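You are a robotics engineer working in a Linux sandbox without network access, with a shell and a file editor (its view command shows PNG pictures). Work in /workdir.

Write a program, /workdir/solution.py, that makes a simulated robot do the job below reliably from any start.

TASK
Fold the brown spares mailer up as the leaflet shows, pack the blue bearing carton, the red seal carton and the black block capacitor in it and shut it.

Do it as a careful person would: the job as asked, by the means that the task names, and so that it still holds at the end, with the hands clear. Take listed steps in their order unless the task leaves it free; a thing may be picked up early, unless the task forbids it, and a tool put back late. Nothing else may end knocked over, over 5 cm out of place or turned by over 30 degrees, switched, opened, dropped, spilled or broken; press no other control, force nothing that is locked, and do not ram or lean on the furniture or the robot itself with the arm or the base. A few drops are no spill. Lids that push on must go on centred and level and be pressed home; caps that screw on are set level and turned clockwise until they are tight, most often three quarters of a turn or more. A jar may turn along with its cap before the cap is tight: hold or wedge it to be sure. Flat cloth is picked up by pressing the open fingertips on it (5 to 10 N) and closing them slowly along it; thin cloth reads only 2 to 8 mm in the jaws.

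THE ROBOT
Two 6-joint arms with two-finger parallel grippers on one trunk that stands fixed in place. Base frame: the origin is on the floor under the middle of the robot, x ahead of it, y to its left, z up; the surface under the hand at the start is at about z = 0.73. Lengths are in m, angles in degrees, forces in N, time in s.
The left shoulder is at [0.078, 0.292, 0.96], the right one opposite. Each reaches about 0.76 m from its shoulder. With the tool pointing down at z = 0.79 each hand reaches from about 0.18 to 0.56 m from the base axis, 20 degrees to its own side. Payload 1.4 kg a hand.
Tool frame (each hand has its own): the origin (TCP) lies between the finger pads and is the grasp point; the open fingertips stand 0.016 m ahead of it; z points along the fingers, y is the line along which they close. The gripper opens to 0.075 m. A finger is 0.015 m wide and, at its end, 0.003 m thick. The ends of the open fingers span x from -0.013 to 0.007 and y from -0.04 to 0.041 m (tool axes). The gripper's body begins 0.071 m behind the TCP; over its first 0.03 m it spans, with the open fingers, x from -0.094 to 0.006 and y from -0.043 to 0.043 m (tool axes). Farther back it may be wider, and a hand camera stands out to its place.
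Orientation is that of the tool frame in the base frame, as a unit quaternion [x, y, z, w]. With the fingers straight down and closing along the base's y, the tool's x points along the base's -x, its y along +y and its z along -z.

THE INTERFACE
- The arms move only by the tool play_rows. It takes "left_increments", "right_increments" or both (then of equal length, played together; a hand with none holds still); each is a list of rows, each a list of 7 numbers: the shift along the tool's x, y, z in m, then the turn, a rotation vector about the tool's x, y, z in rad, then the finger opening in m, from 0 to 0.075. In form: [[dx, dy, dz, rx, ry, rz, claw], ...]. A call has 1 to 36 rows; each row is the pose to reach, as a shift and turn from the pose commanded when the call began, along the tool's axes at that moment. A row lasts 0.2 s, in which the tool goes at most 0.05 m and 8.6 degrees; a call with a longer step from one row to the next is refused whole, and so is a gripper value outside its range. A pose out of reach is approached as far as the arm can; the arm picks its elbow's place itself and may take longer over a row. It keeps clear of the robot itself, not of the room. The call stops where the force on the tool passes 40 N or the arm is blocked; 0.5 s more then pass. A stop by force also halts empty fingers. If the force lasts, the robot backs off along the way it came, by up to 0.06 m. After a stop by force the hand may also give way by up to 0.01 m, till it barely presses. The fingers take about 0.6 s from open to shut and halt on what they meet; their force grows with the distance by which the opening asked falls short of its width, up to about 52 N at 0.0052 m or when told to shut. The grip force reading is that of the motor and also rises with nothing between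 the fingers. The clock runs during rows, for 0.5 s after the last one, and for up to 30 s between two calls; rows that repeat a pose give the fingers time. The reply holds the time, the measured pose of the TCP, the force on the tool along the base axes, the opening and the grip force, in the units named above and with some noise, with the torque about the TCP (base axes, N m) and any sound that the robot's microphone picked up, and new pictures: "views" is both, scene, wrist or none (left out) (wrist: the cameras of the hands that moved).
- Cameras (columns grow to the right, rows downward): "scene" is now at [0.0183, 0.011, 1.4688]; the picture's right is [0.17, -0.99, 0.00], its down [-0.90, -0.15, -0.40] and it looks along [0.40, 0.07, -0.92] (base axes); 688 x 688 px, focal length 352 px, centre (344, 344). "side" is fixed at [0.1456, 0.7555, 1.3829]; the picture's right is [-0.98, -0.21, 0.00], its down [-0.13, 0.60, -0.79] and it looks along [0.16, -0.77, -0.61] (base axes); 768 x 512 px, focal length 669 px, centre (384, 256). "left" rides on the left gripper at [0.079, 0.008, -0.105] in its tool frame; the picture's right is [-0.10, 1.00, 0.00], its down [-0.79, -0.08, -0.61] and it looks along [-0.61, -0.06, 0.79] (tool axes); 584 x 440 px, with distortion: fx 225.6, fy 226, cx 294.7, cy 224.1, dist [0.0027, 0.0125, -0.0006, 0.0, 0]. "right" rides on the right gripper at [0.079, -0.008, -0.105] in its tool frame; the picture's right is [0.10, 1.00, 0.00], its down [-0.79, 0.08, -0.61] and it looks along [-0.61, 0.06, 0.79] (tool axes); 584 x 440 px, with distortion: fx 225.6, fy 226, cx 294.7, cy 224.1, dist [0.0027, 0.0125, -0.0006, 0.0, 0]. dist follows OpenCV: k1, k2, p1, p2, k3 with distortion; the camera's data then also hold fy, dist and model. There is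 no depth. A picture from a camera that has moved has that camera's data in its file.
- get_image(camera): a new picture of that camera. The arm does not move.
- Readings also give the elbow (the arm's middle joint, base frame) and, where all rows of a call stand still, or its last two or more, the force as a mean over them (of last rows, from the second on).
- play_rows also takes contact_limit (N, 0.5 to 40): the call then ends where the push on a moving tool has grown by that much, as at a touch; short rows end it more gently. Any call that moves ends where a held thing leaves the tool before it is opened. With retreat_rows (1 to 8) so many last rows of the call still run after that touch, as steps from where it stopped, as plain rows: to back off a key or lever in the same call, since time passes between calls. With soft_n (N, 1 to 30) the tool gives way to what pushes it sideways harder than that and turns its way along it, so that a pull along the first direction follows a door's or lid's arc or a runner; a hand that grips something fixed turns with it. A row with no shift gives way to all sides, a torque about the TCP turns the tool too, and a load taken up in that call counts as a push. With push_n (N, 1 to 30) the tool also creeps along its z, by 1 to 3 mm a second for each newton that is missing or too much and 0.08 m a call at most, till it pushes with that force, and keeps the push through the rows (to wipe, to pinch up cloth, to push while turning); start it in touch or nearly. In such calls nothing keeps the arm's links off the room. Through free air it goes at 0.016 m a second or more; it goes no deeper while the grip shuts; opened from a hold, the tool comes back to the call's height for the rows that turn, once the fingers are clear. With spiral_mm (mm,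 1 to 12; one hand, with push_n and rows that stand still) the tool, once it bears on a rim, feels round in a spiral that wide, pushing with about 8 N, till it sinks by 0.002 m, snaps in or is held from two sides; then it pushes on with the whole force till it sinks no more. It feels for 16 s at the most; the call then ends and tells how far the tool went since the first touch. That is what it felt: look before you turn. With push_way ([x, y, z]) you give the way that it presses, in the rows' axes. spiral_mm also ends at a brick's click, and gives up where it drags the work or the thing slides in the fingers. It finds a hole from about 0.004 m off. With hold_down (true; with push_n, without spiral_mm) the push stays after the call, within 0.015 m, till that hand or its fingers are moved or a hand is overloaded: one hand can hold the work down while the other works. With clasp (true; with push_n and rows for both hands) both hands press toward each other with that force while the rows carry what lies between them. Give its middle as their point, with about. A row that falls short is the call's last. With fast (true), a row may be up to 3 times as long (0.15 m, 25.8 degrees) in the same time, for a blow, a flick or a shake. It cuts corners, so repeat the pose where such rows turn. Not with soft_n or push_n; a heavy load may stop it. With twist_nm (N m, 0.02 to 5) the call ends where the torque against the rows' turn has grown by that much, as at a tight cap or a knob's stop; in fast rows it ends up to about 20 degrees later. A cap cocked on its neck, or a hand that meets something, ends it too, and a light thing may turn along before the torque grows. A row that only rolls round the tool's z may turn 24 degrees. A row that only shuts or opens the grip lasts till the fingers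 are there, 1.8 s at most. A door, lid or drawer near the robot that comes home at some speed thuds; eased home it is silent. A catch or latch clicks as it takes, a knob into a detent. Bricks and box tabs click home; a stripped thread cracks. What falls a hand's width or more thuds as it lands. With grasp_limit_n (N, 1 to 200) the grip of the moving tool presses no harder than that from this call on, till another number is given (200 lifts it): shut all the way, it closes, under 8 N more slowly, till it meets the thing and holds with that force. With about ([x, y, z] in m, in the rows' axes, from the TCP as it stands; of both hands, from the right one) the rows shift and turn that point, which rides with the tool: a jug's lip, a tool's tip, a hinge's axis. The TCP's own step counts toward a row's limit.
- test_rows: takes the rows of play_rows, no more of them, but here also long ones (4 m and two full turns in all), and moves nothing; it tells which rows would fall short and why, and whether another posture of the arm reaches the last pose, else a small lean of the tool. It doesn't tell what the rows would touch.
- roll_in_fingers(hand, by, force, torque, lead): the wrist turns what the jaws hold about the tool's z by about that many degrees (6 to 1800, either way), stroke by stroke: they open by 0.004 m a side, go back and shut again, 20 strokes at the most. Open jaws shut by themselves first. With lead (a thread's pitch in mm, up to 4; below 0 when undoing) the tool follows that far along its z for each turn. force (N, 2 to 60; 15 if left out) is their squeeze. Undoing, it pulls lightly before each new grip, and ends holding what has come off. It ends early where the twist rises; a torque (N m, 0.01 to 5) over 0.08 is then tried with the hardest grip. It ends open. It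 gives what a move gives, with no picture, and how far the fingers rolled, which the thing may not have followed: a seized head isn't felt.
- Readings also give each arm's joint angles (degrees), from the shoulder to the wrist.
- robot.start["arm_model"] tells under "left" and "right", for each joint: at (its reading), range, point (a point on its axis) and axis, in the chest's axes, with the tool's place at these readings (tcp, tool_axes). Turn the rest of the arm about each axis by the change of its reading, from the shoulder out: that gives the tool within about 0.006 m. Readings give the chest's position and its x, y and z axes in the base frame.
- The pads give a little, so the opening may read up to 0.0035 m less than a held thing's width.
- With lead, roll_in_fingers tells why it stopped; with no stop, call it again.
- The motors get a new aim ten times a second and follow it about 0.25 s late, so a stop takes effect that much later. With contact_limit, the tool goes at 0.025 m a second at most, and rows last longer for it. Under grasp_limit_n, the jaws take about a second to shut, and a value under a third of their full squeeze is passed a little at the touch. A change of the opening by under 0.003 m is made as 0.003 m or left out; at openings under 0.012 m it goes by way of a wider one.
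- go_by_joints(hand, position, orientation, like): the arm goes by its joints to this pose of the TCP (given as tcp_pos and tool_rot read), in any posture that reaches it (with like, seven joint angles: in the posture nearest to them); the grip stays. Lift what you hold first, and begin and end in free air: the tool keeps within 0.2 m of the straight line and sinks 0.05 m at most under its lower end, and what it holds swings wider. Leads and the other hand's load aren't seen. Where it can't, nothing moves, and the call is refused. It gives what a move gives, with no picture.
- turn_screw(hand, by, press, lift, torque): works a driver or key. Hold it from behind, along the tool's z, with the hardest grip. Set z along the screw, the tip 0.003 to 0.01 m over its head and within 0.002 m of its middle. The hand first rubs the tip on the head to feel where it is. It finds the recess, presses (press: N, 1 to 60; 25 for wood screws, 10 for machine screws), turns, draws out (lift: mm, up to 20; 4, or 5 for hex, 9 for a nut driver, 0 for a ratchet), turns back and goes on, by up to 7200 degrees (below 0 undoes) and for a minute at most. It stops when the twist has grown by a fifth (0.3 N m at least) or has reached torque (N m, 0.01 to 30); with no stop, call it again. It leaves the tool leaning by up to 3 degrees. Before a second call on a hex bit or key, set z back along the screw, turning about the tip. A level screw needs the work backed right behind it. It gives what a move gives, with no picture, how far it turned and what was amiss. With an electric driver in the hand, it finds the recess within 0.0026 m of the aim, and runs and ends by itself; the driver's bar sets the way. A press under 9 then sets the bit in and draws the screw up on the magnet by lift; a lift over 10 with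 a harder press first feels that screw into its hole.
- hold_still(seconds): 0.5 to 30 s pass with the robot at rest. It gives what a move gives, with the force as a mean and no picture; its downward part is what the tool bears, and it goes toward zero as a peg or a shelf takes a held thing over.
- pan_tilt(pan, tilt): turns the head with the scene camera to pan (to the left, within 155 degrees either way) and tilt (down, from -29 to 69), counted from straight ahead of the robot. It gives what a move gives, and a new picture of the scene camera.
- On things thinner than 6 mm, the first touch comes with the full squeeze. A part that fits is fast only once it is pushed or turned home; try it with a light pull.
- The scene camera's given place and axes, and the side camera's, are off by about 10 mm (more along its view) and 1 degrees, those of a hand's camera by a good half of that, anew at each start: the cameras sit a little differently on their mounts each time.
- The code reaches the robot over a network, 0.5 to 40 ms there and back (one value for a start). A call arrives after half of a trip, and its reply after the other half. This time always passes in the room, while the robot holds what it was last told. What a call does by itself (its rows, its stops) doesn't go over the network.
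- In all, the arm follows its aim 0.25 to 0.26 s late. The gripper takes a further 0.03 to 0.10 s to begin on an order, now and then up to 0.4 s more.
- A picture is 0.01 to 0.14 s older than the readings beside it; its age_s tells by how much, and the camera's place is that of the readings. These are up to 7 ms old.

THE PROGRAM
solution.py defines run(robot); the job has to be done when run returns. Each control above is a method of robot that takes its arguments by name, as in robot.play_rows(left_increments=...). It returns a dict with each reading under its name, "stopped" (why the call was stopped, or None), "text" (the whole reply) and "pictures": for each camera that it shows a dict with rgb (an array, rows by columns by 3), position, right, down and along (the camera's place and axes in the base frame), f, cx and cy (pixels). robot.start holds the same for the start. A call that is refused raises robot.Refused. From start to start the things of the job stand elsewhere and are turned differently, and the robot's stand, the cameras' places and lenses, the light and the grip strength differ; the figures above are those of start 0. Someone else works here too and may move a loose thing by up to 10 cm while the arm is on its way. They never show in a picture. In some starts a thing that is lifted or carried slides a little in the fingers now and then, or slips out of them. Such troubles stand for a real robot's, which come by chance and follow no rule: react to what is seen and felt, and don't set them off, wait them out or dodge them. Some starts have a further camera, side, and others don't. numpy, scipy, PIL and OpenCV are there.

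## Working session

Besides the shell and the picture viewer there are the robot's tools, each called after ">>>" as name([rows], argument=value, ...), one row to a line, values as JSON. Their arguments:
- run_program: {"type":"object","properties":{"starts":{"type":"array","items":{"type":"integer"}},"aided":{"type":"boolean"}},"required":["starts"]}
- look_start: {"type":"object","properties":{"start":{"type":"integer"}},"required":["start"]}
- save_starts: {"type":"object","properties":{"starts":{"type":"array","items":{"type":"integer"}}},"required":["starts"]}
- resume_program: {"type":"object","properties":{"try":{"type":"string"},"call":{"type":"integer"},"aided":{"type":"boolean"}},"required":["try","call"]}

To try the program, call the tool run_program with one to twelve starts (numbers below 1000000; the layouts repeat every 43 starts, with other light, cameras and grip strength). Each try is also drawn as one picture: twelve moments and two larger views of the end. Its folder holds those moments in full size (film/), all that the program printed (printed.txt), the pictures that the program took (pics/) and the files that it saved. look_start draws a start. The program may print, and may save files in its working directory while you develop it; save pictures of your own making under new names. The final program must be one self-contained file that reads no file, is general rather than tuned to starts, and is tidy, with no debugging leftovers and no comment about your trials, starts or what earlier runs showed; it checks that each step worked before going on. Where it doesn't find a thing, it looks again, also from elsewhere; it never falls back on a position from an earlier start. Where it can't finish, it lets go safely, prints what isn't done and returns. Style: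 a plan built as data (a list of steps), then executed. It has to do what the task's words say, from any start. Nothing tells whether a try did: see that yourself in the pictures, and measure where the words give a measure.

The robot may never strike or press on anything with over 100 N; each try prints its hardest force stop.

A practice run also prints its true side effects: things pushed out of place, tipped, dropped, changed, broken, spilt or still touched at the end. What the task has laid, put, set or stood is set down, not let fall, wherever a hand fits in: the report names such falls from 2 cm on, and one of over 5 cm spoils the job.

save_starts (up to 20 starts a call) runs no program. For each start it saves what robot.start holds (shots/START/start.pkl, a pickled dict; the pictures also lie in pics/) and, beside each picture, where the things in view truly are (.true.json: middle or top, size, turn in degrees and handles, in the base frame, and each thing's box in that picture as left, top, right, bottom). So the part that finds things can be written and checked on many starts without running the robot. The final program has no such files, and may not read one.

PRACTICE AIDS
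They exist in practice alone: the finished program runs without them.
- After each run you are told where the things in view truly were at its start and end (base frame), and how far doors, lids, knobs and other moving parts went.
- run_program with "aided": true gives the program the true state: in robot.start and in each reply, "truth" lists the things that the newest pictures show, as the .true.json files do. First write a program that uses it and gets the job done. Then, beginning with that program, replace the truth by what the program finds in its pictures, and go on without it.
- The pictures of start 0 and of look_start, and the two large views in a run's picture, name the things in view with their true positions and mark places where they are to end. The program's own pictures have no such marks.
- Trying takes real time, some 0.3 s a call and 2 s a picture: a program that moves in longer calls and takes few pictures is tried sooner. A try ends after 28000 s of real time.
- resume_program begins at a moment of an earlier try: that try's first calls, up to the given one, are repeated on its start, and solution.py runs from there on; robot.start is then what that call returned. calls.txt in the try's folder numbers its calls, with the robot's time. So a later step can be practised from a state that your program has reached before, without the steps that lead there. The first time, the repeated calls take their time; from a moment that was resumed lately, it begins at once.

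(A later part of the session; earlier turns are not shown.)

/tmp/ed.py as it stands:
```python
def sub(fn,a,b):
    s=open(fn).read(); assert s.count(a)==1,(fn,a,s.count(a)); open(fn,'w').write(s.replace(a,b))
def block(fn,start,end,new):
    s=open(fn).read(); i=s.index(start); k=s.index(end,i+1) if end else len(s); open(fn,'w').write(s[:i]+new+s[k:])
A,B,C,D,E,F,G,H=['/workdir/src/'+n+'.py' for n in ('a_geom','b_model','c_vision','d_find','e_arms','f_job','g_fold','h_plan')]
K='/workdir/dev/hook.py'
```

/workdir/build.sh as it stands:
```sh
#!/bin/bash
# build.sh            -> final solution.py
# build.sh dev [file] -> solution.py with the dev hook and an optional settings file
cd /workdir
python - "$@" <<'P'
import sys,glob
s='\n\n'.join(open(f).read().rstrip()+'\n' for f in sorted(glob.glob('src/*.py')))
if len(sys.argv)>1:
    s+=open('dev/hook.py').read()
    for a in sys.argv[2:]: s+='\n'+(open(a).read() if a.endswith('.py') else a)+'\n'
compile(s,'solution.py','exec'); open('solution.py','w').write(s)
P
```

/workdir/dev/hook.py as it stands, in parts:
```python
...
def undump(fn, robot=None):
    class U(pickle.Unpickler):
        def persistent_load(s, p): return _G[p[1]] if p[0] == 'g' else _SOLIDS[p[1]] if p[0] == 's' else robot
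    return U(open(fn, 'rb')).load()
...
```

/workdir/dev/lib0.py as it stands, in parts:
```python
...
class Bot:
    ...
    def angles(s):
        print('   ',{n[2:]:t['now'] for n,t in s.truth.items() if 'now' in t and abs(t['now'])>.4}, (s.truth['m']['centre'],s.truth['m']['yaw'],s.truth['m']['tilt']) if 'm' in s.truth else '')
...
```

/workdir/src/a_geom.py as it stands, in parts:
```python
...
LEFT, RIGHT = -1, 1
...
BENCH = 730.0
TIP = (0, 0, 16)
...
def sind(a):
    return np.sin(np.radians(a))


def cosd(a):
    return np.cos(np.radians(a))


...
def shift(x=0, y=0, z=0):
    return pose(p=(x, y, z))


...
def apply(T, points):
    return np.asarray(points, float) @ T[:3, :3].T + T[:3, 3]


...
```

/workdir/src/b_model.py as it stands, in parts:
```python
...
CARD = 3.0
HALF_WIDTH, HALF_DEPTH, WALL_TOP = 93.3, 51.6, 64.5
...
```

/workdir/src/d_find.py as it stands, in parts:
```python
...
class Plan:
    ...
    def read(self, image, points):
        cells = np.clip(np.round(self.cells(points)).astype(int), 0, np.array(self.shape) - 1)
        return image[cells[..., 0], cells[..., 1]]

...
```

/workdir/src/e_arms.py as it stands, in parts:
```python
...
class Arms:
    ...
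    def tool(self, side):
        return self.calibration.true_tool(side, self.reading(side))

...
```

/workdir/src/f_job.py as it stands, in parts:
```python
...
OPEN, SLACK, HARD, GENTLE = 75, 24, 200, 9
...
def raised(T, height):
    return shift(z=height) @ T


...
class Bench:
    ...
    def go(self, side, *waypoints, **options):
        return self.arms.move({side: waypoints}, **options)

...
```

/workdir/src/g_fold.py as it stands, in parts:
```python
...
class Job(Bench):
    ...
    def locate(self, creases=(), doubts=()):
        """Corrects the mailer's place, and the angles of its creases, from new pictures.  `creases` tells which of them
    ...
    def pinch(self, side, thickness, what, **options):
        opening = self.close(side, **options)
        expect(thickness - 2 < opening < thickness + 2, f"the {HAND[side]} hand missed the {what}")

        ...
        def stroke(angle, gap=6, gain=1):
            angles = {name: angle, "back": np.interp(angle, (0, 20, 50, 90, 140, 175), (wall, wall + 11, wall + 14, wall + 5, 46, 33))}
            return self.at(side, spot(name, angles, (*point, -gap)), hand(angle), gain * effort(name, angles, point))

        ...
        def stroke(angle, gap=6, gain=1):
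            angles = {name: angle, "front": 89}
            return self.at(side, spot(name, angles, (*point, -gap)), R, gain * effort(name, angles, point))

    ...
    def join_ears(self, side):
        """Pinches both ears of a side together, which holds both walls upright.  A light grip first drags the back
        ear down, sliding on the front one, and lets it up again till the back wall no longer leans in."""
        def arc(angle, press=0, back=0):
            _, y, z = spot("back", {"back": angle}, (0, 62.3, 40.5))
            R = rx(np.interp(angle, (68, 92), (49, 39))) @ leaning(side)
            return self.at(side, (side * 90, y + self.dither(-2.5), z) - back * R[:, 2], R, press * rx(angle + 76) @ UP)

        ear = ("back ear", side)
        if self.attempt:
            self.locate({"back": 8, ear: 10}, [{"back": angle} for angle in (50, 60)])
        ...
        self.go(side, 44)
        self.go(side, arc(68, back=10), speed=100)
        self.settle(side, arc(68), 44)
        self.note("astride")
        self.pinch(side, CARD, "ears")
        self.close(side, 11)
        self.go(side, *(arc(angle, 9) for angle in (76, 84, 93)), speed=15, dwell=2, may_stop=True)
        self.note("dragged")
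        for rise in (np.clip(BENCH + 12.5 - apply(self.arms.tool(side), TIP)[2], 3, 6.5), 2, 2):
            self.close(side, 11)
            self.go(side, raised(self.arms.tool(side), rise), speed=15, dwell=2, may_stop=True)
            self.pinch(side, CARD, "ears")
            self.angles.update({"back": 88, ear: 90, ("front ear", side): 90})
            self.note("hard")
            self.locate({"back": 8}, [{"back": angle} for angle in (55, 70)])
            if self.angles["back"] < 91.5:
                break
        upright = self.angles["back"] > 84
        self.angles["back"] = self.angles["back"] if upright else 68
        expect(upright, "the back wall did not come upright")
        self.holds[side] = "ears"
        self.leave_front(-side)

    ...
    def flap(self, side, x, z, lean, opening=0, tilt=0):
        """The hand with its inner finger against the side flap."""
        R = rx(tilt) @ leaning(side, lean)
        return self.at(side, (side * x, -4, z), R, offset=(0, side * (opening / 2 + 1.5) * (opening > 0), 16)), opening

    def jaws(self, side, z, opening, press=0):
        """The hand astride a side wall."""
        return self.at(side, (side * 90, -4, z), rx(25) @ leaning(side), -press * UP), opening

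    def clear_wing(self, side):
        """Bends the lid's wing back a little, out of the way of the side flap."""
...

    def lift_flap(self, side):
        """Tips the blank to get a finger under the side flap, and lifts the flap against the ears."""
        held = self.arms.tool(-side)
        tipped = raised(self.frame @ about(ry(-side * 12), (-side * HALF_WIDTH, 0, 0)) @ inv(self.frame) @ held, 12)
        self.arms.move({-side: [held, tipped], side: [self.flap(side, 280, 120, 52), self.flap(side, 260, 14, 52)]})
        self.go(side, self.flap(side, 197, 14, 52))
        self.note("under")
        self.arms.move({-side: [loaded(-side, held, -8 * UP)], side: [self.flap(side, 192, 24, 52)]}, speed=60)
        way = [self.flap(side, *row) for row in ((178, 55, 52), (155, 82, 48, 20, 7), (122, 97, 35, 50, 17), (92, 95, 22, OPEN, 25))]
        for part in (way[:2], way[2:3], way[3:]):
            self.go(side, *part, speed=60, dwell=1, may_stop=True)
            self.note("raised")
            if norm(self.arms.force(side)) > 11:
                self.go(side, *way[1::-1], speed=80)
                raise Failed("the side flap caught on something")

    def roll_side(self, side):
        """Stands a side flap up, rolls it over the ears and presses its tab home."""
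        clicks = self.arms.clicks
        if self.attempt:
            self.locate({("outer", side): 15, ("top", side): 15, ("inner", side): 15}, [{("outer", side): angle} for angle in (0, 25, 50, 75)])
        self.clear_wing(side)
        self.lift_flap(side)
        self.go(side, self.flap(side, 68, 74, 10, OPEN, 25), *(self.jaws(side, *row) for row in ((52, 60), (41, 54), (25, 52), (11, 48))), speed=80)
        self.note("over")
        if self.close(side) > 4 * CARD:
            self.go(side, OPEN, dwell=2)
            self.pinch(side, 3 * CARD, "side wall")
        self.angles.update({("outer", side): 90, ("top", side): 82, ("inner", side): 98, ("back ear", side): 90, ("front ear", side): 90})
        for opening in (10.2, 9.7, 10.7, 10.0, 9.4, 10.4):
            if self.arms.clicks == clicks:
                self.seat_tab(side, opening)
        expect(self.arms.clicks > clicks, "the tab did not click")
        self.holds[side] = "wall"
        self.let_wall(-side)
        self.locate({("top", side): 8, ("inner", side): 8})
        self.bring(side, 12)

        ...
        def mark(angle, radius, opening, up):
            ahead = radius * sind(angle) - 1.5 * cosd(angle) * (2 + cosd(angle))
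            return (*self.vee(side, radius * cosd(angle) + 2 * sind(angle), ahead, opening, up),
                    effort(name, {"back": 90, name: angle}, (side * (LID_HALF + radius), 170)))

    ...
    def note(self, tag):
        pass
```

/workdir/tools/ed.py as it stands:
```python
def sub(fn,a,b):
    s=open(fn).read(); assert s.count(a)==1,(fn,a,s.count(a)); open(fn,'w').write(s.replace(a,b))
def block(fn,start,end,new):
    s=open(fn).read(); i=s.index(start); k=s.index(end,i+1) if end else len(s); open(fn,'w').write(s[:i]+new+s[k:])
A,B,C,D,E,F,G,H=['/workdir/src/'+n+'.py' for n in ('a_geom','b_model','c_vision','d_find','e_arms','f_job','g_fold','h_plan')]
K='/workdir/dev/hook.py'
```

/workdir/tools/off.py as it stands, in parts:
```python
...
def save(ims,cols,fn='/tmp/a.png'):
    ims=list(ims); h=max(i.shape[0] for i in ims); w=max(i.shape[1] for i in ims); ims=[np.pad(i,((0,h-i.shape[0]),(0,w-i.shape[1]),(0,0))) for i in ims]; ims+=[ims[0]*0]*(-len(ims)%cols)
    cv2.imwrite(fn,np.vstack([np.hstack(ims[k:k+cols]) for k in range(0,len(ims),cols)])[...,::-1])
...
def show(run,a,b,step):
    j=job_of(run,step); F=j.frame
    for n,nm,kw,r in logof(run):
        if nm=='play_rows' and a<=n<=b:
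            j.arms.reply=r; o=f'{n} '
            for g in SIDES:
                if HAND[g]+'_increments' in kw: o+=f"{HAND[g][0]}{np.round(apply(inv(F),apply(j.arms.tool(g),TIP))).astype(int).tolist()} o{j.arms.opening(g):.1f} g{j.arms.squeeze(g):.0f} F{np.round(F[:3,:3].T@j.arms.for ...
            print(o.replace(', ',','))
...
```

>>> resume_program(try="109_start110", call=273, aided=true)

```text
start 110: the program ran to its end; ended at 393 s after 50 calls; force stops 0; side effects: pk mailer left front ear is still touched; pk mailer left back ear is still touched; pk mailer lid is still touched; pk mailer right roll is still touched; pk mailer right inner is still touched; picture: runs/110_start110/film.png
truly, at the start (base frame, m): brown spares mailer middle [0.416, -0.067, 0.731], turned -22.0 degrees; blue bearing carton middle [0.587, 0.373, 0.738], turned -113.0 degrees; brown spares mailer inside top [0.418, -0.064, 0.733], turned -22.0 degrees; red seal carton middle [0.583, 0.209, 0.74], turned 33.0 degrees; black block capacitor middle [0.307, -0.237, 0.739], turned -66.0 degrees; brown spares mailer front wall middle [0.385, -0.144, 0.731], turned to 0.0 degrees (shut 90.0, open 0.0); brown spares mailer left front ear middle [0.281, -0.101, 0.731], turned to -0.0 degrees (shut 90.0, open 0.0); brown spares mailer right front ear middle [0.49, -0.185, 0.731], turned to -0.0 degrees (shut 90.0, open 0.0); brown spares mailer left outer wall middle [0.3, -0.021, 0.731], turned to -0.0 degrees (shut 90.0, open 0.0); large former block middle [0.37, 0.49, 0.736], turned -8.0 degrees; brown spares mailer right outer wall middle [0.532, -0.114, 0.731], turned to -0.0 degrees (shut 90.0, open 0.0); brown spares mailer left wall top middle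 [0.268, -0.008, 0.731], turned to -0.0 degrees (shut 90.0, open 0.0); brown spares mailer back wall middle [0.447, 0.01, 0.731], turned to -0.0 degrees (shut 90.0, open 0.0); small former block middle [0.38, 0.59, 0.736], turned 8.0 degrees; brown spares mailer right wall top middle [0.564, -0.127, 0.731], turned to -0.0 degrees (shut 90.0, open 0.0); brown spares mailer left inner wall middle [0.236, 0.005, 0.731], turned to -0.0 degrees (shut 90.0, open 0.0)
truly, at the end (base frame, m): brown spares mailer middle [0.387, 0.015, 0.731], turned -88.0 degrees; blue bearing carton middle [0.587, 0.373, 0.738], turned -113.0 degrees; brown spares mailer inside top [0.391, 0.015, 0.733], turned -88.0 degrees; red seal carton middle [0.533, 0.245, 0.74], turned -5.0 degrees; black block capacitor middle [0.409, -0.365, 0.739], turned -12.0 degrees; brown spares mailer left front ear middle [0.354, 0.103, 0.763], turned to 92.4 degrees (shut 90.0, open 0.0); brown spares mailer left back ear middle [0.413, 0.105, 0.762], turned to 92.3 degrees (shut 90.0, open 0.0); brown spares mailer right wall top middle [0.39, -0.076, 0.798], turned to 29.8 degrees (shut 90.0, open 0.0); brown spares mailer left outer wall middle [0.383, 0.14, 0.732], turned to 0.7 degrees (shut 90.0, open 0.0); brown spares mailer right outer wall middle [0.39, -0.078, 0.763], turned to 90.6 degrees (shut 90.0, open 0.0); brown spares mailer right front ear middle [0.36, -0.073, 0.763], turned to 96.0 degrees (shut 90.0, open 0.0); brown spares mailer right back ear middle [0.419, -0.072, 0.762], turned to 96.0 degrees (shut 90.0, open 0.0); brown spares mailer right inner wall middle [0.389, -0.058, 0.826], turned to 1.6 degrees (shut 90.0, open 0.0); brown spares mailer left wall top middle [0.382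, 0.175, 0.732], turned to 1.2 degrees (shut 90.0, open 0.0); brown spares mailer right lid wing middle [0.445, -0.088, 0.844], turned to 0.5 degrees (shut 90.0, open 0.0); brown spares mailer front wall middle [0.334, 0.013, 0.763], turned to 87.5 degrees (shut 90.0, open 0.0)
truly, parts that move: brown spares mailer front wall turns from 90 (shut) to 0 (open) degrees: 0 at the start, -27.7 to 89.9 on the way, 87.5 at the end; brown spares mailer left front ear turns from 90 (shut) to 0 (open) degrees: -0 at the start, -0 to 172 on the way, 92.4 at the end; brown spares mailer right front ear turns from 90 (shut) to 0 (open) degrees: -0 at the start, -0 to 171.5 on the way, 96 at the end; brown spares mailer left outer wall turns from 90 (shut) to 0 (open) degrees: -0 at the start, -5 to 4.4 on the way, 0.7 at the end; brown spares mailer right outer wall turns from 90 (shut) to 0 (open) degrees: -0 at the start, -0 to 90.6 on the way, 90.6 at the end; brown spares mailer left wall top turns from 90 (shut) to 0 (open) degrees: -0 at the start, -0.1 to 2 on the way, 1.2 at the end; brown spares mailer back wall turns from 90 (shut) to 0 (open) degrees: -0 at the start, -0 to 138.8 on the way, 89.8 at the end; brown spares mailer right wall top turns from 90 (shut) to 0 (open) degrees: -0 at the start, -0.1 to 29.8 on the way, 29.8 at the end
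resume 109_start110/state_16.pkl 16
   [276] start:  l2.2[1,0,0] r40.2[1,-1,0]
        box [-3.  3. -0.] finger [ 248. -117.  200.] [89.8, 87.5, -0.8, None, None, None, None]
   [279] cleared:  l2.2[1,0,0] r40.2[1,-1,0]
        box [-3.  3. -0.] finger [ 248. -117.  200.] [89.8, 87.5, -0.8, None, None, None, None]
   [284] under: oL4 t11 l2.2[0,1,0]
   [289] raised: oL1 oR43 tR8 iR7  l2.2[-1,-3,8] r19.9[1,1,-1]
   [293] raised: oR64  l2.2[-3,-2,8] r50.4[1,0,1]
   [297] raised: oR83  l2.2[-1,-3,8]
   [300] lifted:  l2.2[-1,-3,8]
        box [-9. -2. -1.] finger [104.  -0.  93.] [None, 87.4, None, 0.5, 82.8, 5.4, 4.5]
   [304] w: oR90  l2.2[-1,-1,8]
        box [-9. -2. -1.] finger [94.  0. 85.] [None, 87.4, None, 0.5, 90.4, 5.7, 3.6]
   [308] w:  l2.3[-2,-4,10] r74.1[7,1,3]
        box [-10.  -2.  -1.] finger [93.  2. 71.] [None, 87.4, None, 0.5, 90.4, 8.3, 4.6]
   [312] w: tR18 iR10  l2.3[-3,-2,11] r66.6[11,-2,13]
        box [-13.  -0.  -0.] finger [94. -1. 64.] [None, 87.5, None, 0.5, 90.5, 18.2, 10.2]
   [316] w:  l2.3[-3,0,8] r58.6[9,-2,18]
        box [-13.  -0.  -0.] finger [96. -2. 56.] [None, 87.5, None, 0.5, 90.5, 17.8, 11.9]
   [320] w: tR30 iR2  l2.3[-4,-1,8] r52.5[11,-3,20]
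        box [-13.  -0.  -0.] finger [100.  -2.  45.] [None, 87.5, None, 0.5, 90.6, 29.7, 1.6]
```

```bash
cd /workdir; python - <<'P'
exec(open('/workdir/tools/off.py').read())
show('109_start99',183,228,16)
P
grep -n "def loaded" -A16 src/a_geom.py; grep -n "def leaning" -A8 src/a_geom.py
```

```text
183 l[-90,23,31] o13.2 g0 F[0,1,0] 
184 l[-87,-7,90] o13.2 g0 F[0,0,0] 
185 l[-87,-7,90] o44.1 g0 F[0,1,0] 
186 l[-85,13,34] o44.1 g0 F[-2,0,2] 
187 l[-86,20,27] o44.1 g0 F[0,1,1] 
188 l[-85,20,27] o2.1 g52 F[-1,-1,2] 
189 l[-85,20,27] o2.4 g12 F[-1,0,1] 
190 l[-89,6,7] o3.0 g9 F[-2,-3,10] 
191 l[-89,6,7] o3.0 g9 F[-1,-3,11] 
192 l[-88,5,9] o3.0 g9 F[1,1,0] 
193 l[-88,5,10] o2.1 g52 F[0,1,1] 
197 l[-88,4,10] o2.7 g13 F[1,2,0] 
198 l[-88,4,10] o2.7 g13 F[0,1,1] 
199 l[-88,4,10] o2.1 g52 F[0,3,0] 
203 l[-88,3,9] o2.7 g13 F[0,2,1] 
204 l[-88,4,10] o2.7 g13 F[1,1,0] 
205 l[-89,4,10] o2.1 g52 F[1,1,-1] 
209 r[59,-49,34] o2.4 g52 F[-1,-2,4] 
210 r[62,-51,33] o40.2 g0 F[0,-1,0] 
211 r[260,-118,201] o40.2 g0 F[0,-1,0] 
212 l[-92,3,22] o2.1 g52 F[0,0,0] r[261,-6,14] o0.0 g38 F[0,0,0] 
213 r[198,-6,13] o0.0 g38 F[1,1,-1] 
214 l[-83,12,16] o2.1 g52 F[-2,0,4] r[193,-7,22] o0.0 g38 F[1,0,0] 
215 r[165,-4,74] o20.1 g0 F[0,1,0] 
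216 r[145,-1,82] o49.8 g0 F[0,1,0] 
217 r[128,1,81] o75.0 g0 F[0,0,0] 
218 r[96,-3,11] o47.4 g0 F[2,0,3] 
219 r[94,-4,10] o0.0 g39 F[-1,0,1] 
220 r[94,-4,10] o0.0 g39 F[0,-1,1] 
221 r[93,-4,10] o15.0 g0 F[0,0,2] 
222 r[91,-4,21] o15.0 g0 F[-1,1,1] 
223 r[91,-5,21] o9.9 g0 F[1,1,-1] 
224 r[92,-5,15] o9.9 g0 F[0,-1,2] 
225 r[92,-6,14] o0.0 g30 F[1,0,1] 
226 r[95,-15,6] o0.0 g30 F[-1,2,4] 
227 r[95,-15,6] o0.0 g30 F[-1,1,3] 
228 r[95,-15,7] o0.0 g30 F[-1,0,3] 
229:def loaded(side, T, force, offset=TIP):
230-    """The pose to command so that the soft arm, held at T, pushes with `force`."""
231-    q = joints_for(side, T)[0]
232-    _, places, ways = arm_at(side, q)
233-    torques = np.cross(ways, apply(T, offset) - places) @ force
234-    return arm_at(side, q + np.degrees(torques / JOINT_STIFFNESS))[0]
235-
236-
237-def finger_part(rows, way):
238-    return Solid([(x, way * y, z) for z, x0, x1, thick in rows for x in (x0, x1) for y in (0, thick)])
239-
240-
241-FINGER_ROWS = ((16, -7, 6.5, 3), (0, -17, 7, 5), (-10, -27, 7, 7), (-30, -46, 7, 15),
242-               (-42, -60, 7, 20), (-52, -77, 7, 24), (-58, -96, 7, 25), (-71, -96, 7, 25))
243-FINGER = {way: [finger_part(FINGER_ROWS[a:b], way) for a, b in ((0, 3), (2, 5), (4, 8))] for way in (-1, 1)}
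244-PALM = [Solid(block((-97, 10), (-50, 50), (-90, -71))), Solid(drum(2, (-44, 0), 31, (-200, -90)))]
245-CAMERA_MOUNT = [Solid(block((-15, 80), (-10, 10), (-134, -122))), Solid(block((66, 103), (-22, 22), (-140, -102)))]
130:def leaning(side, lean=0, toward=0, roll=0):
131-    """Tool axes in the mailer's frame.  The hand leans outward, or `toward` degrees
132-    round from there to the front; the camera faces front (roll 0) or outward (roll 90)."""
133-    way = np.array([side * cosd(toward), -sind(toward), 0])
134-    return turn(lean * cross(UP, way)) @ rz(side * roll) @ axes(-UP, np.array([0, -1.0, 0]))
135-
136-
137-class Solid:
138-    """A convex body."""
```

```bash
cd /workdir; cat > dev/x.py <<'P'
STOP=16
NOTECAMS=('scene','right','left')
def EXTRA(job):
    self=job; side=RIGHT; job.attempt=0
    job.note('start'); self.clear_wing(side); self.lift_flap(side)
P
./build.sh dev "NOTES=lambda i: True" dev/x.py
```

```text
(no output)
```

>>> resume_program(try="109_start99", call=211, aided=true)

```text
start 99: the program ran to its end; ended at 298 s after 24 calls; force stops 0; side effects: pk mailer left back ear is still touched; picture: runs/111_start99/film.png
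truly, at the start (base frame, m): brown spares mailer middle [0.37, 0.033, 0.731], turned -99.0 degrees; blue bearing carton middle [0.542, 0.305, 0.738], turned -162.0 degrees; brown spares mailer inside top [0.374, 0.032, 0.733], turned -99.0 degrees; red seal carton middle [0.301, 0.429, 0.74], turned 136.0 degrees; black block capacitor middle [0.464, -0.184, 0.739], turned 17.0 degrees; brown spares mailer left front ear middle [0.308, 0.157, 0.731], turned to -0.0 degrees (shut 90.0, open 0.0); brown spares mailer left inner wall middle [0.401, 0.224, 0.731], turned to -0.0 degrees (shut 90.0, open 0.0); brown spares mailer left wall top middle [0.396, 0.19, 0.731], turned to -0.0 degrees (shut 90.0, open 0.0); brown spares mailer left outer wall middle [0.39, 0.156, 0.731], turned to -0.0 degrees (shut 90.0, open 0.0); brown spares mailer left back ear middle [0.468, 0.13, 0.731], turned to 0.0 degrees (shut 90.0, open 0.0); brown spares mailer front wall middle [0.288, 0.046, 0.731], turned to 0.0 degrees (shut 90.0, open 0.0); brown spares mailer right inner wall middle [0.338, -0.159, 0.731], turned to -0.0 degrees (shut 90.0, open 0.0); brown spares mailer right wall top middle [0.343, -0.125, 0.731], turned to -0.0 degrees (shut 90.0, open 0.0); brown spares mailer back wall middle [0.452, 0.019, 0.731], turned to -0.0 degrees (shut 90.0, open 0.0); brown spares mailer left lid wing middle [0.549, 0.109, 0.731], turned to 0.0 degrees (shut 90.0, open 0.0); brown spares mailer right outer wall middle [0.349, -0.091, 0.731], turned to -0.0 degrees (shut 90.0, open 0.0)
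truly, at the end (base frame, m): brown spares mailer middle [0.429, -0.023, 0.735], turned -63.0 degrees; blue bearing carton middle [0.542, 0.305, 0.738], turned -162.0 degrees; brown spares mailer inside top [0.432, -0.022, 0.736], turned -63.0 degrees; red seal carton middle [0.301, 0.429, 0.74], turned 136.0 degrees; black block capacitor middle [0.488, -0.216, 0.739], turned 9.0 degrees; brown spares mailer left outer wall middle [0.371, 0.088, 0.735], turned to 0.9 degrees (shut 90.0, open 0.0); brown spares mailer left back ear middle [0.415, 0.081, 0.765], turned to 65.6 degrees (shut 90.0, open 0.0); brown spares mailer left wall top middle [0.355, 0.119, 0.736], turned to 1.2 degrees (shut 90.0, open 0.0); brown spares mailer left front ear middle [0.341, 0.034, 0.775], turned to 86.3 degrees (shut 90.0, open 0.0); brown spares mailer right front ear middle [0.425, -0.128, 0.775], turned to 87.1 degrees (shut 90.0, open 0.0); brown spares mailer left inner wall middle [0.34, 0.149, 0.737], turned to 0.9 degrees (shut 90.0, open 0.0); brown spares mailer front wall middle [0.367, -0.056, 0.763], turned to 50.0 degrees (shut 90.0, open 0.0); brown spares mailer left lid wing middle [0.444, 0.103, 0.843], turned to -1.0 degrees (shut 90.0, open 0.0); brown spares mailer back wall middle [0.479, 0.003, 0.763], turned to 83.8 degrees (shut 90.0, open 0.0); brown spares mailer right outer wall middle [0.486, -0.134, 0.739], turned to 8.1 degrees (shut 90.0, open 0.0); brown spares mailer right back ear middle [0.501, -0.089, 0.765], turned to 86.6 degrees (shut 90.0, open 0.0)
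truly, parts that move: brown spares mailer left front ear turns from 90 (shut) to 0 (open) degrees: -0 at the start, -0 to 171.4 on the way, 86.3 at the end; brown spares mailer left inner wall turns from 90 (shut) to 0 (open) degrees: -0 at the start, -0 to 0.9 on the way, 0.9 at the end; brown spares mailer left wall top turns from 90 (shut) to 0 (open) degrees: -0 at the start, -0 to 1.3 on the way, 1.2 at the end; brown spares mailer left outer wall turns from 90 (shut) to 0 (open) degrees: -0 at the start, -5 to 5.7 on the way, 0.9 at the end; brown spares mailer left back ear turns from 90 (shut) to 0 (open) degrees: 0 at the start, -0.9 to 167.9 on the way, 65.6 at the end; brown spares mailer front wall turns from 90 (shut) to 0 (open) degrees: 0 at the start, -28 to 89.1 on the way, 50 at the end; brown spares mailer right inner wall turns from 90 (shut) to 0 (open) degrees: -0 at the start, -0 to 0.1 on the way, 0.1 at the end; brown spares mailer right wall top turns from 90 (shut) to 0 (open) degrees: -0 at the start, -0.1 to 1.5 on the way, 1.5 at the end
resume 109_start99/state_16.pkl 16
   [214] start:  l2.1[0,0,-1] r40.2[0,0,0]
   [219] under: front50 back74 feL86 beL58 t4 l2.1[0,0,1]
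   [224] raised: back84 beL66 oR8 t4 l2.1[-2,1,5] r20.1[0,1,0]
   [228] raised: t4 l2.1[-1,0,5] r49.8[0,0,0]
   [232] raised: t4 l2.1[-1,0,5]
```

```bash
cd /workdir; ls runs/111_start99/pics | tr '\n' ' ' | head -c 600; python - <<'P'
exec(open('/workdir/tools/off.py').read())
ims=[]
for run,cam in (('111_start99','left'),('111_start99','right'),('110_start110','right')):
    fs=[f for f in sorted(glob.glob(f'runs/{run}/pics/*{cam}.png'))]
    for f in fs[:2]:
        im=cv2.imread(f)[...,::-1]; print(f)
        ims.append(((im/255.)**.6*255).astype('uint8'))
save(ims,3)
P
```

```text
246_scene.json 246_scene.png 247_right.json 247_right.png 248_left.json 248_left.png 251_scene.json 251_scene.png 252_right.json 252_right.png 253_left.json 253_left.png 256_scene.json 256_scene.png 257_right.json 257_right.png 258_left.json 258_left.png 260_scene.json 260_scene.png 261_right.json 261_right.png 262_left.json 262_left.png 264_scene.json 264_scene.png 265_right.json 265_right.png 266_left.json 266_left.png 267_scene.json 267_scene.png 268_left.json 268_left.png 269_right.json 269_right.png runs/111_start99/pics/248_left.png
runs/111_start99/pics/253_left.png
runs/111_start99/pics/247_right.png
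runs/111_start99/pics/252_right.png
runs/110_start110/pics/312_right.png
runs/110_start110/pics/315_right.png
```

View /tmp/a.png

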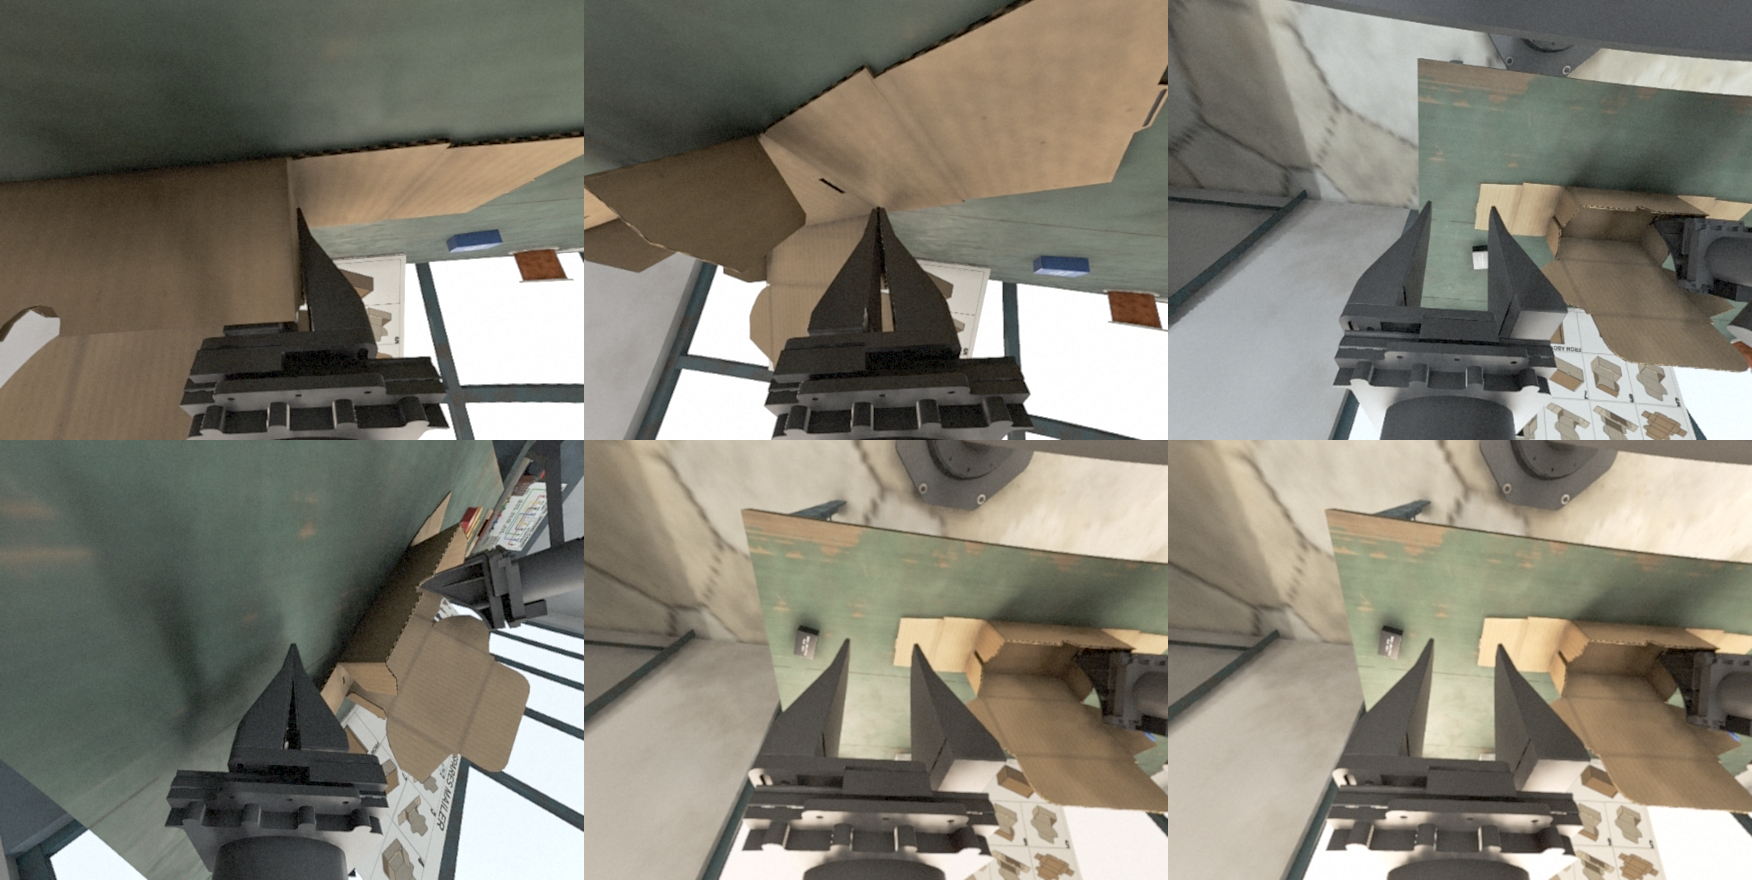

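```bash
cd /workdir; python - <<'P'
exec(open('/workdir/tools/ed.py').read())
block(G,'        for rise in (np.clip(BENCH','        upright =','''        self.go(side, raised(self.arms.tool(side), 4), speed=15, dwell=2, may_stop=True)
        self.pinch(side, CARD, "ears")
        self.angles.update({"back": 88, ear: 90, ("front ear", side): 90})
        self.note("hard")
        self.locate({"back": 8}, [{"back": angle} for angle in (55, 70)])
''')
sub(G,'''ear down, sliding on the front one, and lets it up again till the back wall no longer leans in."""''','''ear down, sliding on the front one."""''')
sub(G,'''        way = [self.flap(side, *row) for row in ((178, 55, 52), (155, 82, 48, 20, 7), (122, 97, 35, 50, 17), (92, 95, 22, OPEN, 25))]''',
'''        self.shifted(-side, held)
        way = [self.flap(side, *row) for row in ((180, 58, 52), (155, 88, 48, 20, 7), (122, 104, 35, 50, 17), (90, 106, 22, OPEN, 25))]''')
sub(G,'''    def lift_flap(self, side):''','''    def shifted(self, side, held):
        """Notes that the box has gone along with the hand that holds it, from where that hand was."""
        self.frame = shift(*(apply(self.arms.tool(side), TIP) - apply(held, TIP))[:2]) @ self.frame

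    def lift_flap(self, side):''')
sub(G,'''        clicks = self.arms.clicks
        if self.attempt:''','''        def mark(angle):
            return (*self.flap(side, HALF_WIDTH + 2 - 42 * sind(angle), WALL_TOP + 2 + 42 * cosd(angle), 22 - angle / 5, OPEN, 25),
                    -3 * np.array([side * cosd(angle), 0, sind(angle)]))

        clicks = self.arms.clicks
        if self.attempt:''')
sub(G,'''        self.go(side, self.flap(side, 68, 74, 10, OPEN, 25), *(self.jaws(side, *row) for row in ((52, 60), (41, 54), (25, 52), (11, 48))), speed=80)
''','''        self.stroke(side, [mark(angle) for angle in (22, 48, 72, 96)], [self.jaws(side, *row) for row in ((49, 68), (38, 58), (25, 52), (11, 48))])
''')
P
sed -n '/def join_ears/,/side walls/p' src/g_fold.py | tail -18; grep -n "def follow" -A22 src/*.py | cut -d- -f3- ; ./build.sh dev "NOTES=lambda i: i==16" "STOP=18"; python - <<'P'
exec(open('/workdir/tools/off.py').read())
for r in ('109_start108','109_start112','109_start119','096_start99'): print(r,undump(f'/workdir/runs/{r}/state_16.pkl')[1])
P
```

```text
        self.settle(side, arc(68), 44)
        self.note("astride")
        self.pinch(side, CARD, "ears")
        self.close(side, 11)
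        self.go(side, *(arc(angle, 9) for angle in (76, 84, 93)), speed=15, dwell=2, may_stop=True)
        self.note("dragged")
        self.go(side, raised(self.arms.tool(side), 4), speed=15, dwell=2, may_stop=True)
        self.pinch(side, CARD, "ears")
        self.angles.update({"back": 88, ear: 90, ("front ear", side): 90})
        self.note("hard")
        self.locate({"back": 8}, [{"back": angle} for angle in (55, 70)])
        upright = self.angles["back"] > 84
        self.angles["back"] = self.angles["back"] if upright else 68
        expect(upright, "the back wall did not come upright")
        self.holds[side] = "ears"
        self.leave_front(-side)

    # ---- the side walls
src/d_find.py:100:def follow(view, frame, angles):
    """Where the mailer is by its silhouette, if that is clearly not where it was."""
    plan = whole_bench(5)
    colours, shown = view.plan(plan.grid)
    like = view.cardness(colours)

    def best(near, radius, turns):
        def shapes(yaw):
            return [shadow(PANELS[name].solid, on_bench(*near[:2, 3], yaw) @ P, view) - near[:2, 3] for name, P in unfold(angles).items()]

        within = np.hypot(plan.x - near[0, 3], plan.y - near[1, 3]) <= radius
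        return plan.best(like, 1 - like, shown, shapes, yaw_of(near) + np.array(turns), 20, within)

    score, seen = best(best(frame, 150, range(-48, 49, 8))[1], 25, range(-8, 9, 2))
    return seen if score > max(best(frame, 8, (-3, 0, 3))[0] + 0.06, 0.6) else frame


def sight_blank(view, frame, search=0):
    """The camera pose from which a flat blank at `frame` would look as it does in the view."""
    camera, outline = view.pose, Outline(view, frame, {})
    if search and len(outline.owner):
        moves = np.mgrid[-search:search + 1:4, -search:search + 1:4].reshape(2, -1).T
        inside, outside = (view.cardness(view.colours(outline.pixels + way * outline.normals + moves[:, None])) for way in (-6, 6))
109_start108 200
109_start112 313
109_start119 325
096_start99 239
```

>>> resume_program(try="109_start110", call=273, aided=true)

```text
start 110: the program ran to its end; ended at 477 s after 103 calls; force stops 0; side effects: pk mailer left side is still touched; pk mailer left inner is still touched; pk mailer lid is still touched; picture: runs/112_start110/film.png
truly, at the start (base frame, m): brown spares mailer middle [0.416, -0.067, 0.731], turned -22.0 degrees; blue bearing carton middle [0.587, 0.373, 0.738], turned -113.0 degrees; brown spares mailer inside top [0.418, -0.064, 0.733], turned -22.0 degrees; red seal carton middle [0.583, 0.209, 0.74], turned 33.0 degrees; black block capacitor middle [0.307, -0.237, 0.739], turned -66.0 degrees; brown spares mailer front wall middle [0.385, -0.144, 0.731], turned to 0.0 degrees (shut 90.0, open 0.0); brown spares mailer left front ear middle [0.281, -0.101, 0.731], turned to -0.0 degrees (shut 90.0, open 0.0); brown spares mailer right front ear middle [0.49, -0.185, 0.731], turned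 to -0.0 degrees (shut 90.0, open 0.0); brown spares mailer left outer wall middle [0.3, -0.021, 0.731], turned to -0.0 degrees (shut 90.0, open 0.0); large former block middle [0.37, 0.49, 0.736], turned -8.0 degrees; brown spares mailer right outer wall middle [0.532, -0.114, 0.731], turned to -0.0 degrees (shut 90.0, open 0.0); brown spares mailer left wall top middle [0.268, -0.008, 0.731], turned to -0.0 degrees (shut 90.0, open 0.0); brown spares mailer back wall middle [0.447, 0.01, 0.731], turned to -0.0 degrees (shut 90.0, open 0.0); small former block middle [0.38, 0.59, 0.736], turned 8.0 degrees; brown spares mailer right wall top middle [0.564, -0.127, 0.731], turned to -0.0 degrees (shut 90.0, open 0.0); brown spares mailer left inner wall middle [0.236, 0.005, 0.731], turned to -0.0 degrees (shut 90.0, open 0.0)
truly, at the end (base frame, m): brown spares mailer middle [0.389, 0.007, 0.731], turned -89.0 degrees; blue bearing carton middle [0.587, 0.373, 0.738], turned -113.0 degrees; brown spares mailer inside top [0.393, 0.007, 0.733], turned -89.0 degrees; red seal carton middle [0.533, 0.245, 0.74], turned -5.0 degrees; black block capacitor middle [0.409, -0.365, 0.739], turned -12.0 degrees; brown spares mailer left outer wall middle [0.387, 0.1, 0.763], turned to 90.1 degrees (shut 90.0, open 0.0); brown spares mailer left inner wall middle [0.387, 0.093, 0.765], turned to 100.3 degrees (shut 90.0, open 0.0); brown spares mailer left front ear middle [0.358, 0.096, 0.762], turned to 89.6 degrees (shut 90.0, open 0.0); brown spares mailer left wall top middle [0.387, 0.096, 0.795], turned to 80.0 degrees (shut 90.0, open 0.0); brown spares mailer left back ear middle [0.417, 0.097, 0.762], turned to 89.6 degrees (shut 90.0, open 0.0); brown spares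 mailer front wall middle [0.336, 0.006, 0.763], turned to 88.8 degrees (shut 90.0, open 0.0); brown spares mailer left lid wing middle [0.445, 0.112, 0.844], turned to -8.1 degrees (shut 90.0, open 0.0); brown spares mailer back wall middle [0.441, 0.007, 0.763], turned to 88.8 degrees (shut 90.0, open 0.0); brown spares mailer lid middle [0.444, 0.007, 0.844], turned to -1.5 degrees (shut 90.0, open 0.0); brown spares mailer right inner wall middle [0.39, -0.08, 0.765], turned to 98.8 degrees (shut 90.0, open 0.0); brown spares mailer right wall top middle [0.39, -0.084, 0.795], turned to 80.5 degrees (shut 90.0, open 0.0)
truly, parts that move: brown spares mailer front wall turns from 90 (shut) to 0 (open) degrees: 0 at the start, 0 to 88.8 on the way, 88.8 at the end; brown spares mailer left front ear turns from 90 (shut) to 0 (open) degrees: -0 at the start, -0 to 91.7 on the way, 89.6 at the end; brown spares mailer right front ear turns from 90 (shut) to 0 (open) degrees: -0 at the start, -0 to 90 on the way, 89.4 at the end; brown spares mailer left outer wall turns from 90 (shut) to 0 (open) degrees: -0 at the start, -0 to 90.4 on the way, 90.1 at the end; brown spares mailer right outer wall turns from 90 (shut) to 0 (open) degrees: -0 at the start, -0 to 90.4 on the way, 89.6 at the end; brown spares mailer left wall top turns from 90 (shut) to 0 (open) degrees: -0 at the start, -0.1 to 98.1 on the way, 80 at the end; brown spares mailer back wall turns from 90 (shut) to 0 (open) degrees: -0 at the start, -0 to 89.8 on the way, 88.8 at the end; brown spares mailer right wall top turns from 90 (shut) to 0 (open) degrees: -0 at the start, -0.1 to 98.1 on the way, 80.5 at the end
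resume 110_start110/state_16.pkl 16
   [276] under: oL4 t11 l2.2[0,0,0]
   [279] raised: oL1 oR47 tR8 iR7  l2.2[-2,-4,9] r19.8[0,1,-1]
   [281] raised: oR67  l2.2[-2,-3,9] r50.4[1,1,0]
   [283] raised: oR86  l2.2[-1,-3,10]
   [285] [2. 1. 2.]: oR90 tR11 iR8  l2.2[-3,-2,6]
   [287] [3. 3. 2.]: tR32 iR14  l2.2[-2,-1,4] r74.6[2,-2,2]
   [289] [4. 4. 3.]: tR60  l2.2[-2,-2,5]
   [291] [3. 5. 3.]: tR90  l2.2[-2,-3,6] r74.7[0,-1,3]
   [293] [2. 6. 4.]:  l2.2[-2,-1,5]
   [295] over: tR98 iR59  l2.2[0,1,5] r47.8[0,0,2]
   [302] loose: tR70 iR109  l2.2[-1,1,6] r10.8[1,-1,5]
   [305] light: tR76 iR104  l2.2[1,0,6] r8.8[-1,-2,18]
   [312] loose: tR80 iR100  l2.2[0,-1,7] r10.0[1,1,0]
   [313] heard click
   [315] light:  l2.2[0,1,6] r8.7[1,-1,16]
16 [273] roll the right side : 383,0,-90/388,6,-89 lid-7/-1 tuck7/0 wR-5/0 tR74/80 iR88/100
   [359] heard click
17 [327] roll the left side w: 383,-1,-90/389,7,-89 back94/89 lid-10/-2 iL93/100 tR88/80
```

>>> resume_program(try="096_start99", call=239, aided=true)

```text
start 99: the program ran to its end; ended at 461 s after 140 calls; force stops 0; side effects: pk mailer left side is still touched; pk mailer left inner is still touched; picture: runs/113_start99/film.png
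truly, at the start (base frame, m): brown spares mailer middle [0.37, 0.033, 0.731], turned -99.0 degrees; blue bearing carton middle [0.542, 0.305, 0.738], turned -162.0 degrees; brown spares mailer inside top [0.374, 0.032, 0.733], turned -99.0 degrees; red seal carton middle [0.301, 0.429, 0.74], turned 136.0 degrees; black block capacitor middle [0.464, -0.184, 0.739], turned 17.0 degrees; brown spares mailer left front ear middle [0.308, 0.157, 0.731], turned to -0.0 degrees (shut 90.0, open 0.0); brown spares mailer left inner wall middle [0.401, 0.224, 0.731], turned to -0.0 degrees (shut 90.0, open 0.0); brown spares mailer left wall top middle [0.396, 0.19, 0.731], turned to -0.0 degrees (shut 90.0, open 0.0); brown spares mailer left outer wall middle [0.39, 0.156, 0.731], turned to -0.0 degrees (shut 90.0, open 0.0); brown spares mailer left back ear middle [0.468, 0.13, 0.731], turned to 0.0 degrees (shut 90.0, open 0.0); brown spares mailer front wall middle [0.288, 0.046, 0.731], turned to 0.0 degrees (shut 90.0, open 0.0); brown spares mailer right inner wall middle [0.338, -0.159, 0.731], turned to -0.0 degrees (shut 90.0, open 0.0); brown spares mailer right wall top middle [0.343, -0.125, 0.731], turned to -0.0 degrees (shut 90.0, open 0.0); brown spares mailer back wall middle [0.452, 0.019, 0.731], turned to -0.0 degrees (shut 90.0, open 0.0); brown spares mailer left lid wing middle [0.549, 0.109, 0.731], turned to 0.0 degrees (shut 90.0, open 0.0); brown spares mailer right outer wall middle [0.349, -0.091, 0.731], turned to -0.0 degrees (shut 90.0, open 0.0)
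truly, at the end (base frame, m): brown spares mailer middle [0.38, 0.0, 0.731], turned -90.0 degrees; blue bearing carton middle [0.542, 0.305, 0.738], turned -162.0 degrees; brown spares mailer inside top [0.384, 0.0, 0.733], turned -90.0 degrees; black block capacitor middle [0.497, -0.208, 0.739], turned 13.0 degrees; brown spares mailer left outer wall middle [0.379, 0.093, 0.763], turned to 90.1 degrees (shut 90.0, open 0.0); brown spares mailer left inner wall middle [0.379, 0.087, 0.765], turned to 100.0 degrees (shut 90.0, open 0.0); brown spares mailer left front ear middle [0.35, 0.09, 0.762], turned to 89.6 degrees (shut 90.0, open 0.0); brown spares mailer left wall top middle [0.379, 0.09, 0.795], turned to 80.4 degrees (shut 90.0, open 0.0); brown spares mailer front wall middle [0.328, 0.0, 0.763], turned to 88.9 degrees (shut 90.0, open 0.0); brown spares mailer left lid wing middle [0.437, 0.105, 0.844], turned to -6.2 degrees (shut 90.0, open 0.0); brown spares mailer back wall middle [0.432, 0.0, 0.763], turned to 88.8 degrees (shut 90.0, open 0.0); brown spares mailer lid middle [0.435, 0.0, 0.844], turned to -1.1 degrees (shut 90.0, open 0.0); brown spares mailer right inner wall middle [0.38, -0.086, 0.765], turned to 99.6 degrees (shut 90.0, open 0.0); brown spares mailer right wall top middle [0.38, -0.09, 0.795], turned to 79.7 degrees (shut 90.0, open 0.0); brown spares mailer right outer wall middle [0.38, -0.093, 0.763], turned to 89.6 degrees (shut 90.0, open 0.0); brown spares mailer right back ear middle [0.41, -0.09, 0.762], turned to 89.5 degrees (shut 90.0, open 0.0)
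truly, parts that move: brown spares mailer left front ear turns from 90 (shut) to 0 (open) degrees: -0 at the start, -0 to 92.9 on the way, 89.6 at the end; brown spares mailer left inner wall turns from 90 (shut) to 0 (open) degrees: -0 at the start, -0 to 111 on the way, 100 at the end; brown spares mailer left wall top turns from 90 (shut) to 0 (open) degrees: -0 at the start, -0 to 98.1 on the way, 80.4 at the end; brown spares mailer left outer wall turns from 90 (shut) to 0 (open) degrees: -0 at the start, -0 to 90.4 on the way, 90.1 at the end; brown spares mailer left back ear turns from 90 (shut) to 0 (open) degrees: 0 at the start, 0 to 93.9 on the way, 89.6 at the end; brown spares mailer front wall turns from 90 (shut) to 0 (open) degrees: 0 at the start, 0 to 88.9 on the way, 88.9 at the end; brown spares mailer right inner wall turns from 90 (shut) to 0 (open) degrees: -0 at the start, -0 to 111 on the way, 99.6 at the end; brown spares mailer right wall top turns from 90 (shut) to 0 (open) degrees: -0 at the start, -0.1 to 98 on the way, 79.7 at the end
resume 108_start99/state_16.pkl 16
   [242] pushed: wR-19 t1 l2.4[-1,1,0]
   [249] under: oL4 t11 l2.1[1,0,-1]
   [252] raised: oL1 oR50 tR7 iR6  l2.4[-2,-5,15] r19.8[1,2,0]
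   [254] raised: oR70  l2.4[-3,-5,14] r50.4[2,0,-1]
   [256] raised: oR89  l2.4[-2,-4,14]
   [258] [3. 1. 2.]: tR14 iR11  l2.4[-3,-4,14] r74.4[4,-1,1]
   [260] [-3. -3. -1.]:  l2.4[-5,-2,10] r73.8[10,-1,9]
   [262] [-7. -7. -4.]:  l2.4[-7,-3,10] r73.5[13,1,11]
   [264] [ -9. -11.  -5.]: iR22  l2.7[-5,-3,13] r73.5[13,3,11]
   [266] [-2. -2.  1.]: tR67  l2.4[-2,0,4] r74.7[2,1,2]
   [268] [0. 6. 4.]: tR86  l2.4[-2,0,5]
   [270] [ 0. 11.  5.]: oR84  l2.4[-1,0,6]
   [272] over: oR89 tR98 iR56  l2.4[-1,-1,7] r48.0[0,-1,2]
   [277] STOP row 2 (right hand): the held thing left the tool; the command
   [282] loose: tR69 iR109  l2.4[0,0,6] r10.8[1,0,5]
   [285] light: tR73  l2.4[0,1,5] r9.0[0,-2,19]
   [292] loose: tR77 iR103  l2.4[0,1,6] r9.9[0,0,1]
   [295] light:  l2.4[0,0,4] r9.0[2,-2,22]
   [302] loose:  l2.4[-1,1,7] r10.8[0,0,0]
   [305] light:  l2.4[-2,3,4] r9.0[0,-3,16]
   [307] heard click
   [312] loose:  l2.4[0,2,5] r9.6[1,0,4]
   [315] light:  l2.4[-1,1,5] r8.7[2,-3,25]
16 [239] roll the right side : 388,-1,-90/383,-1,-90 iR94/100
   [350] STOP row 2 (left hand): the held thing left the tool; the commande
   [362] heard click
17 [327] roll the left side w: 385,-2,-90/380,0,-90 lid-7/-1
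```

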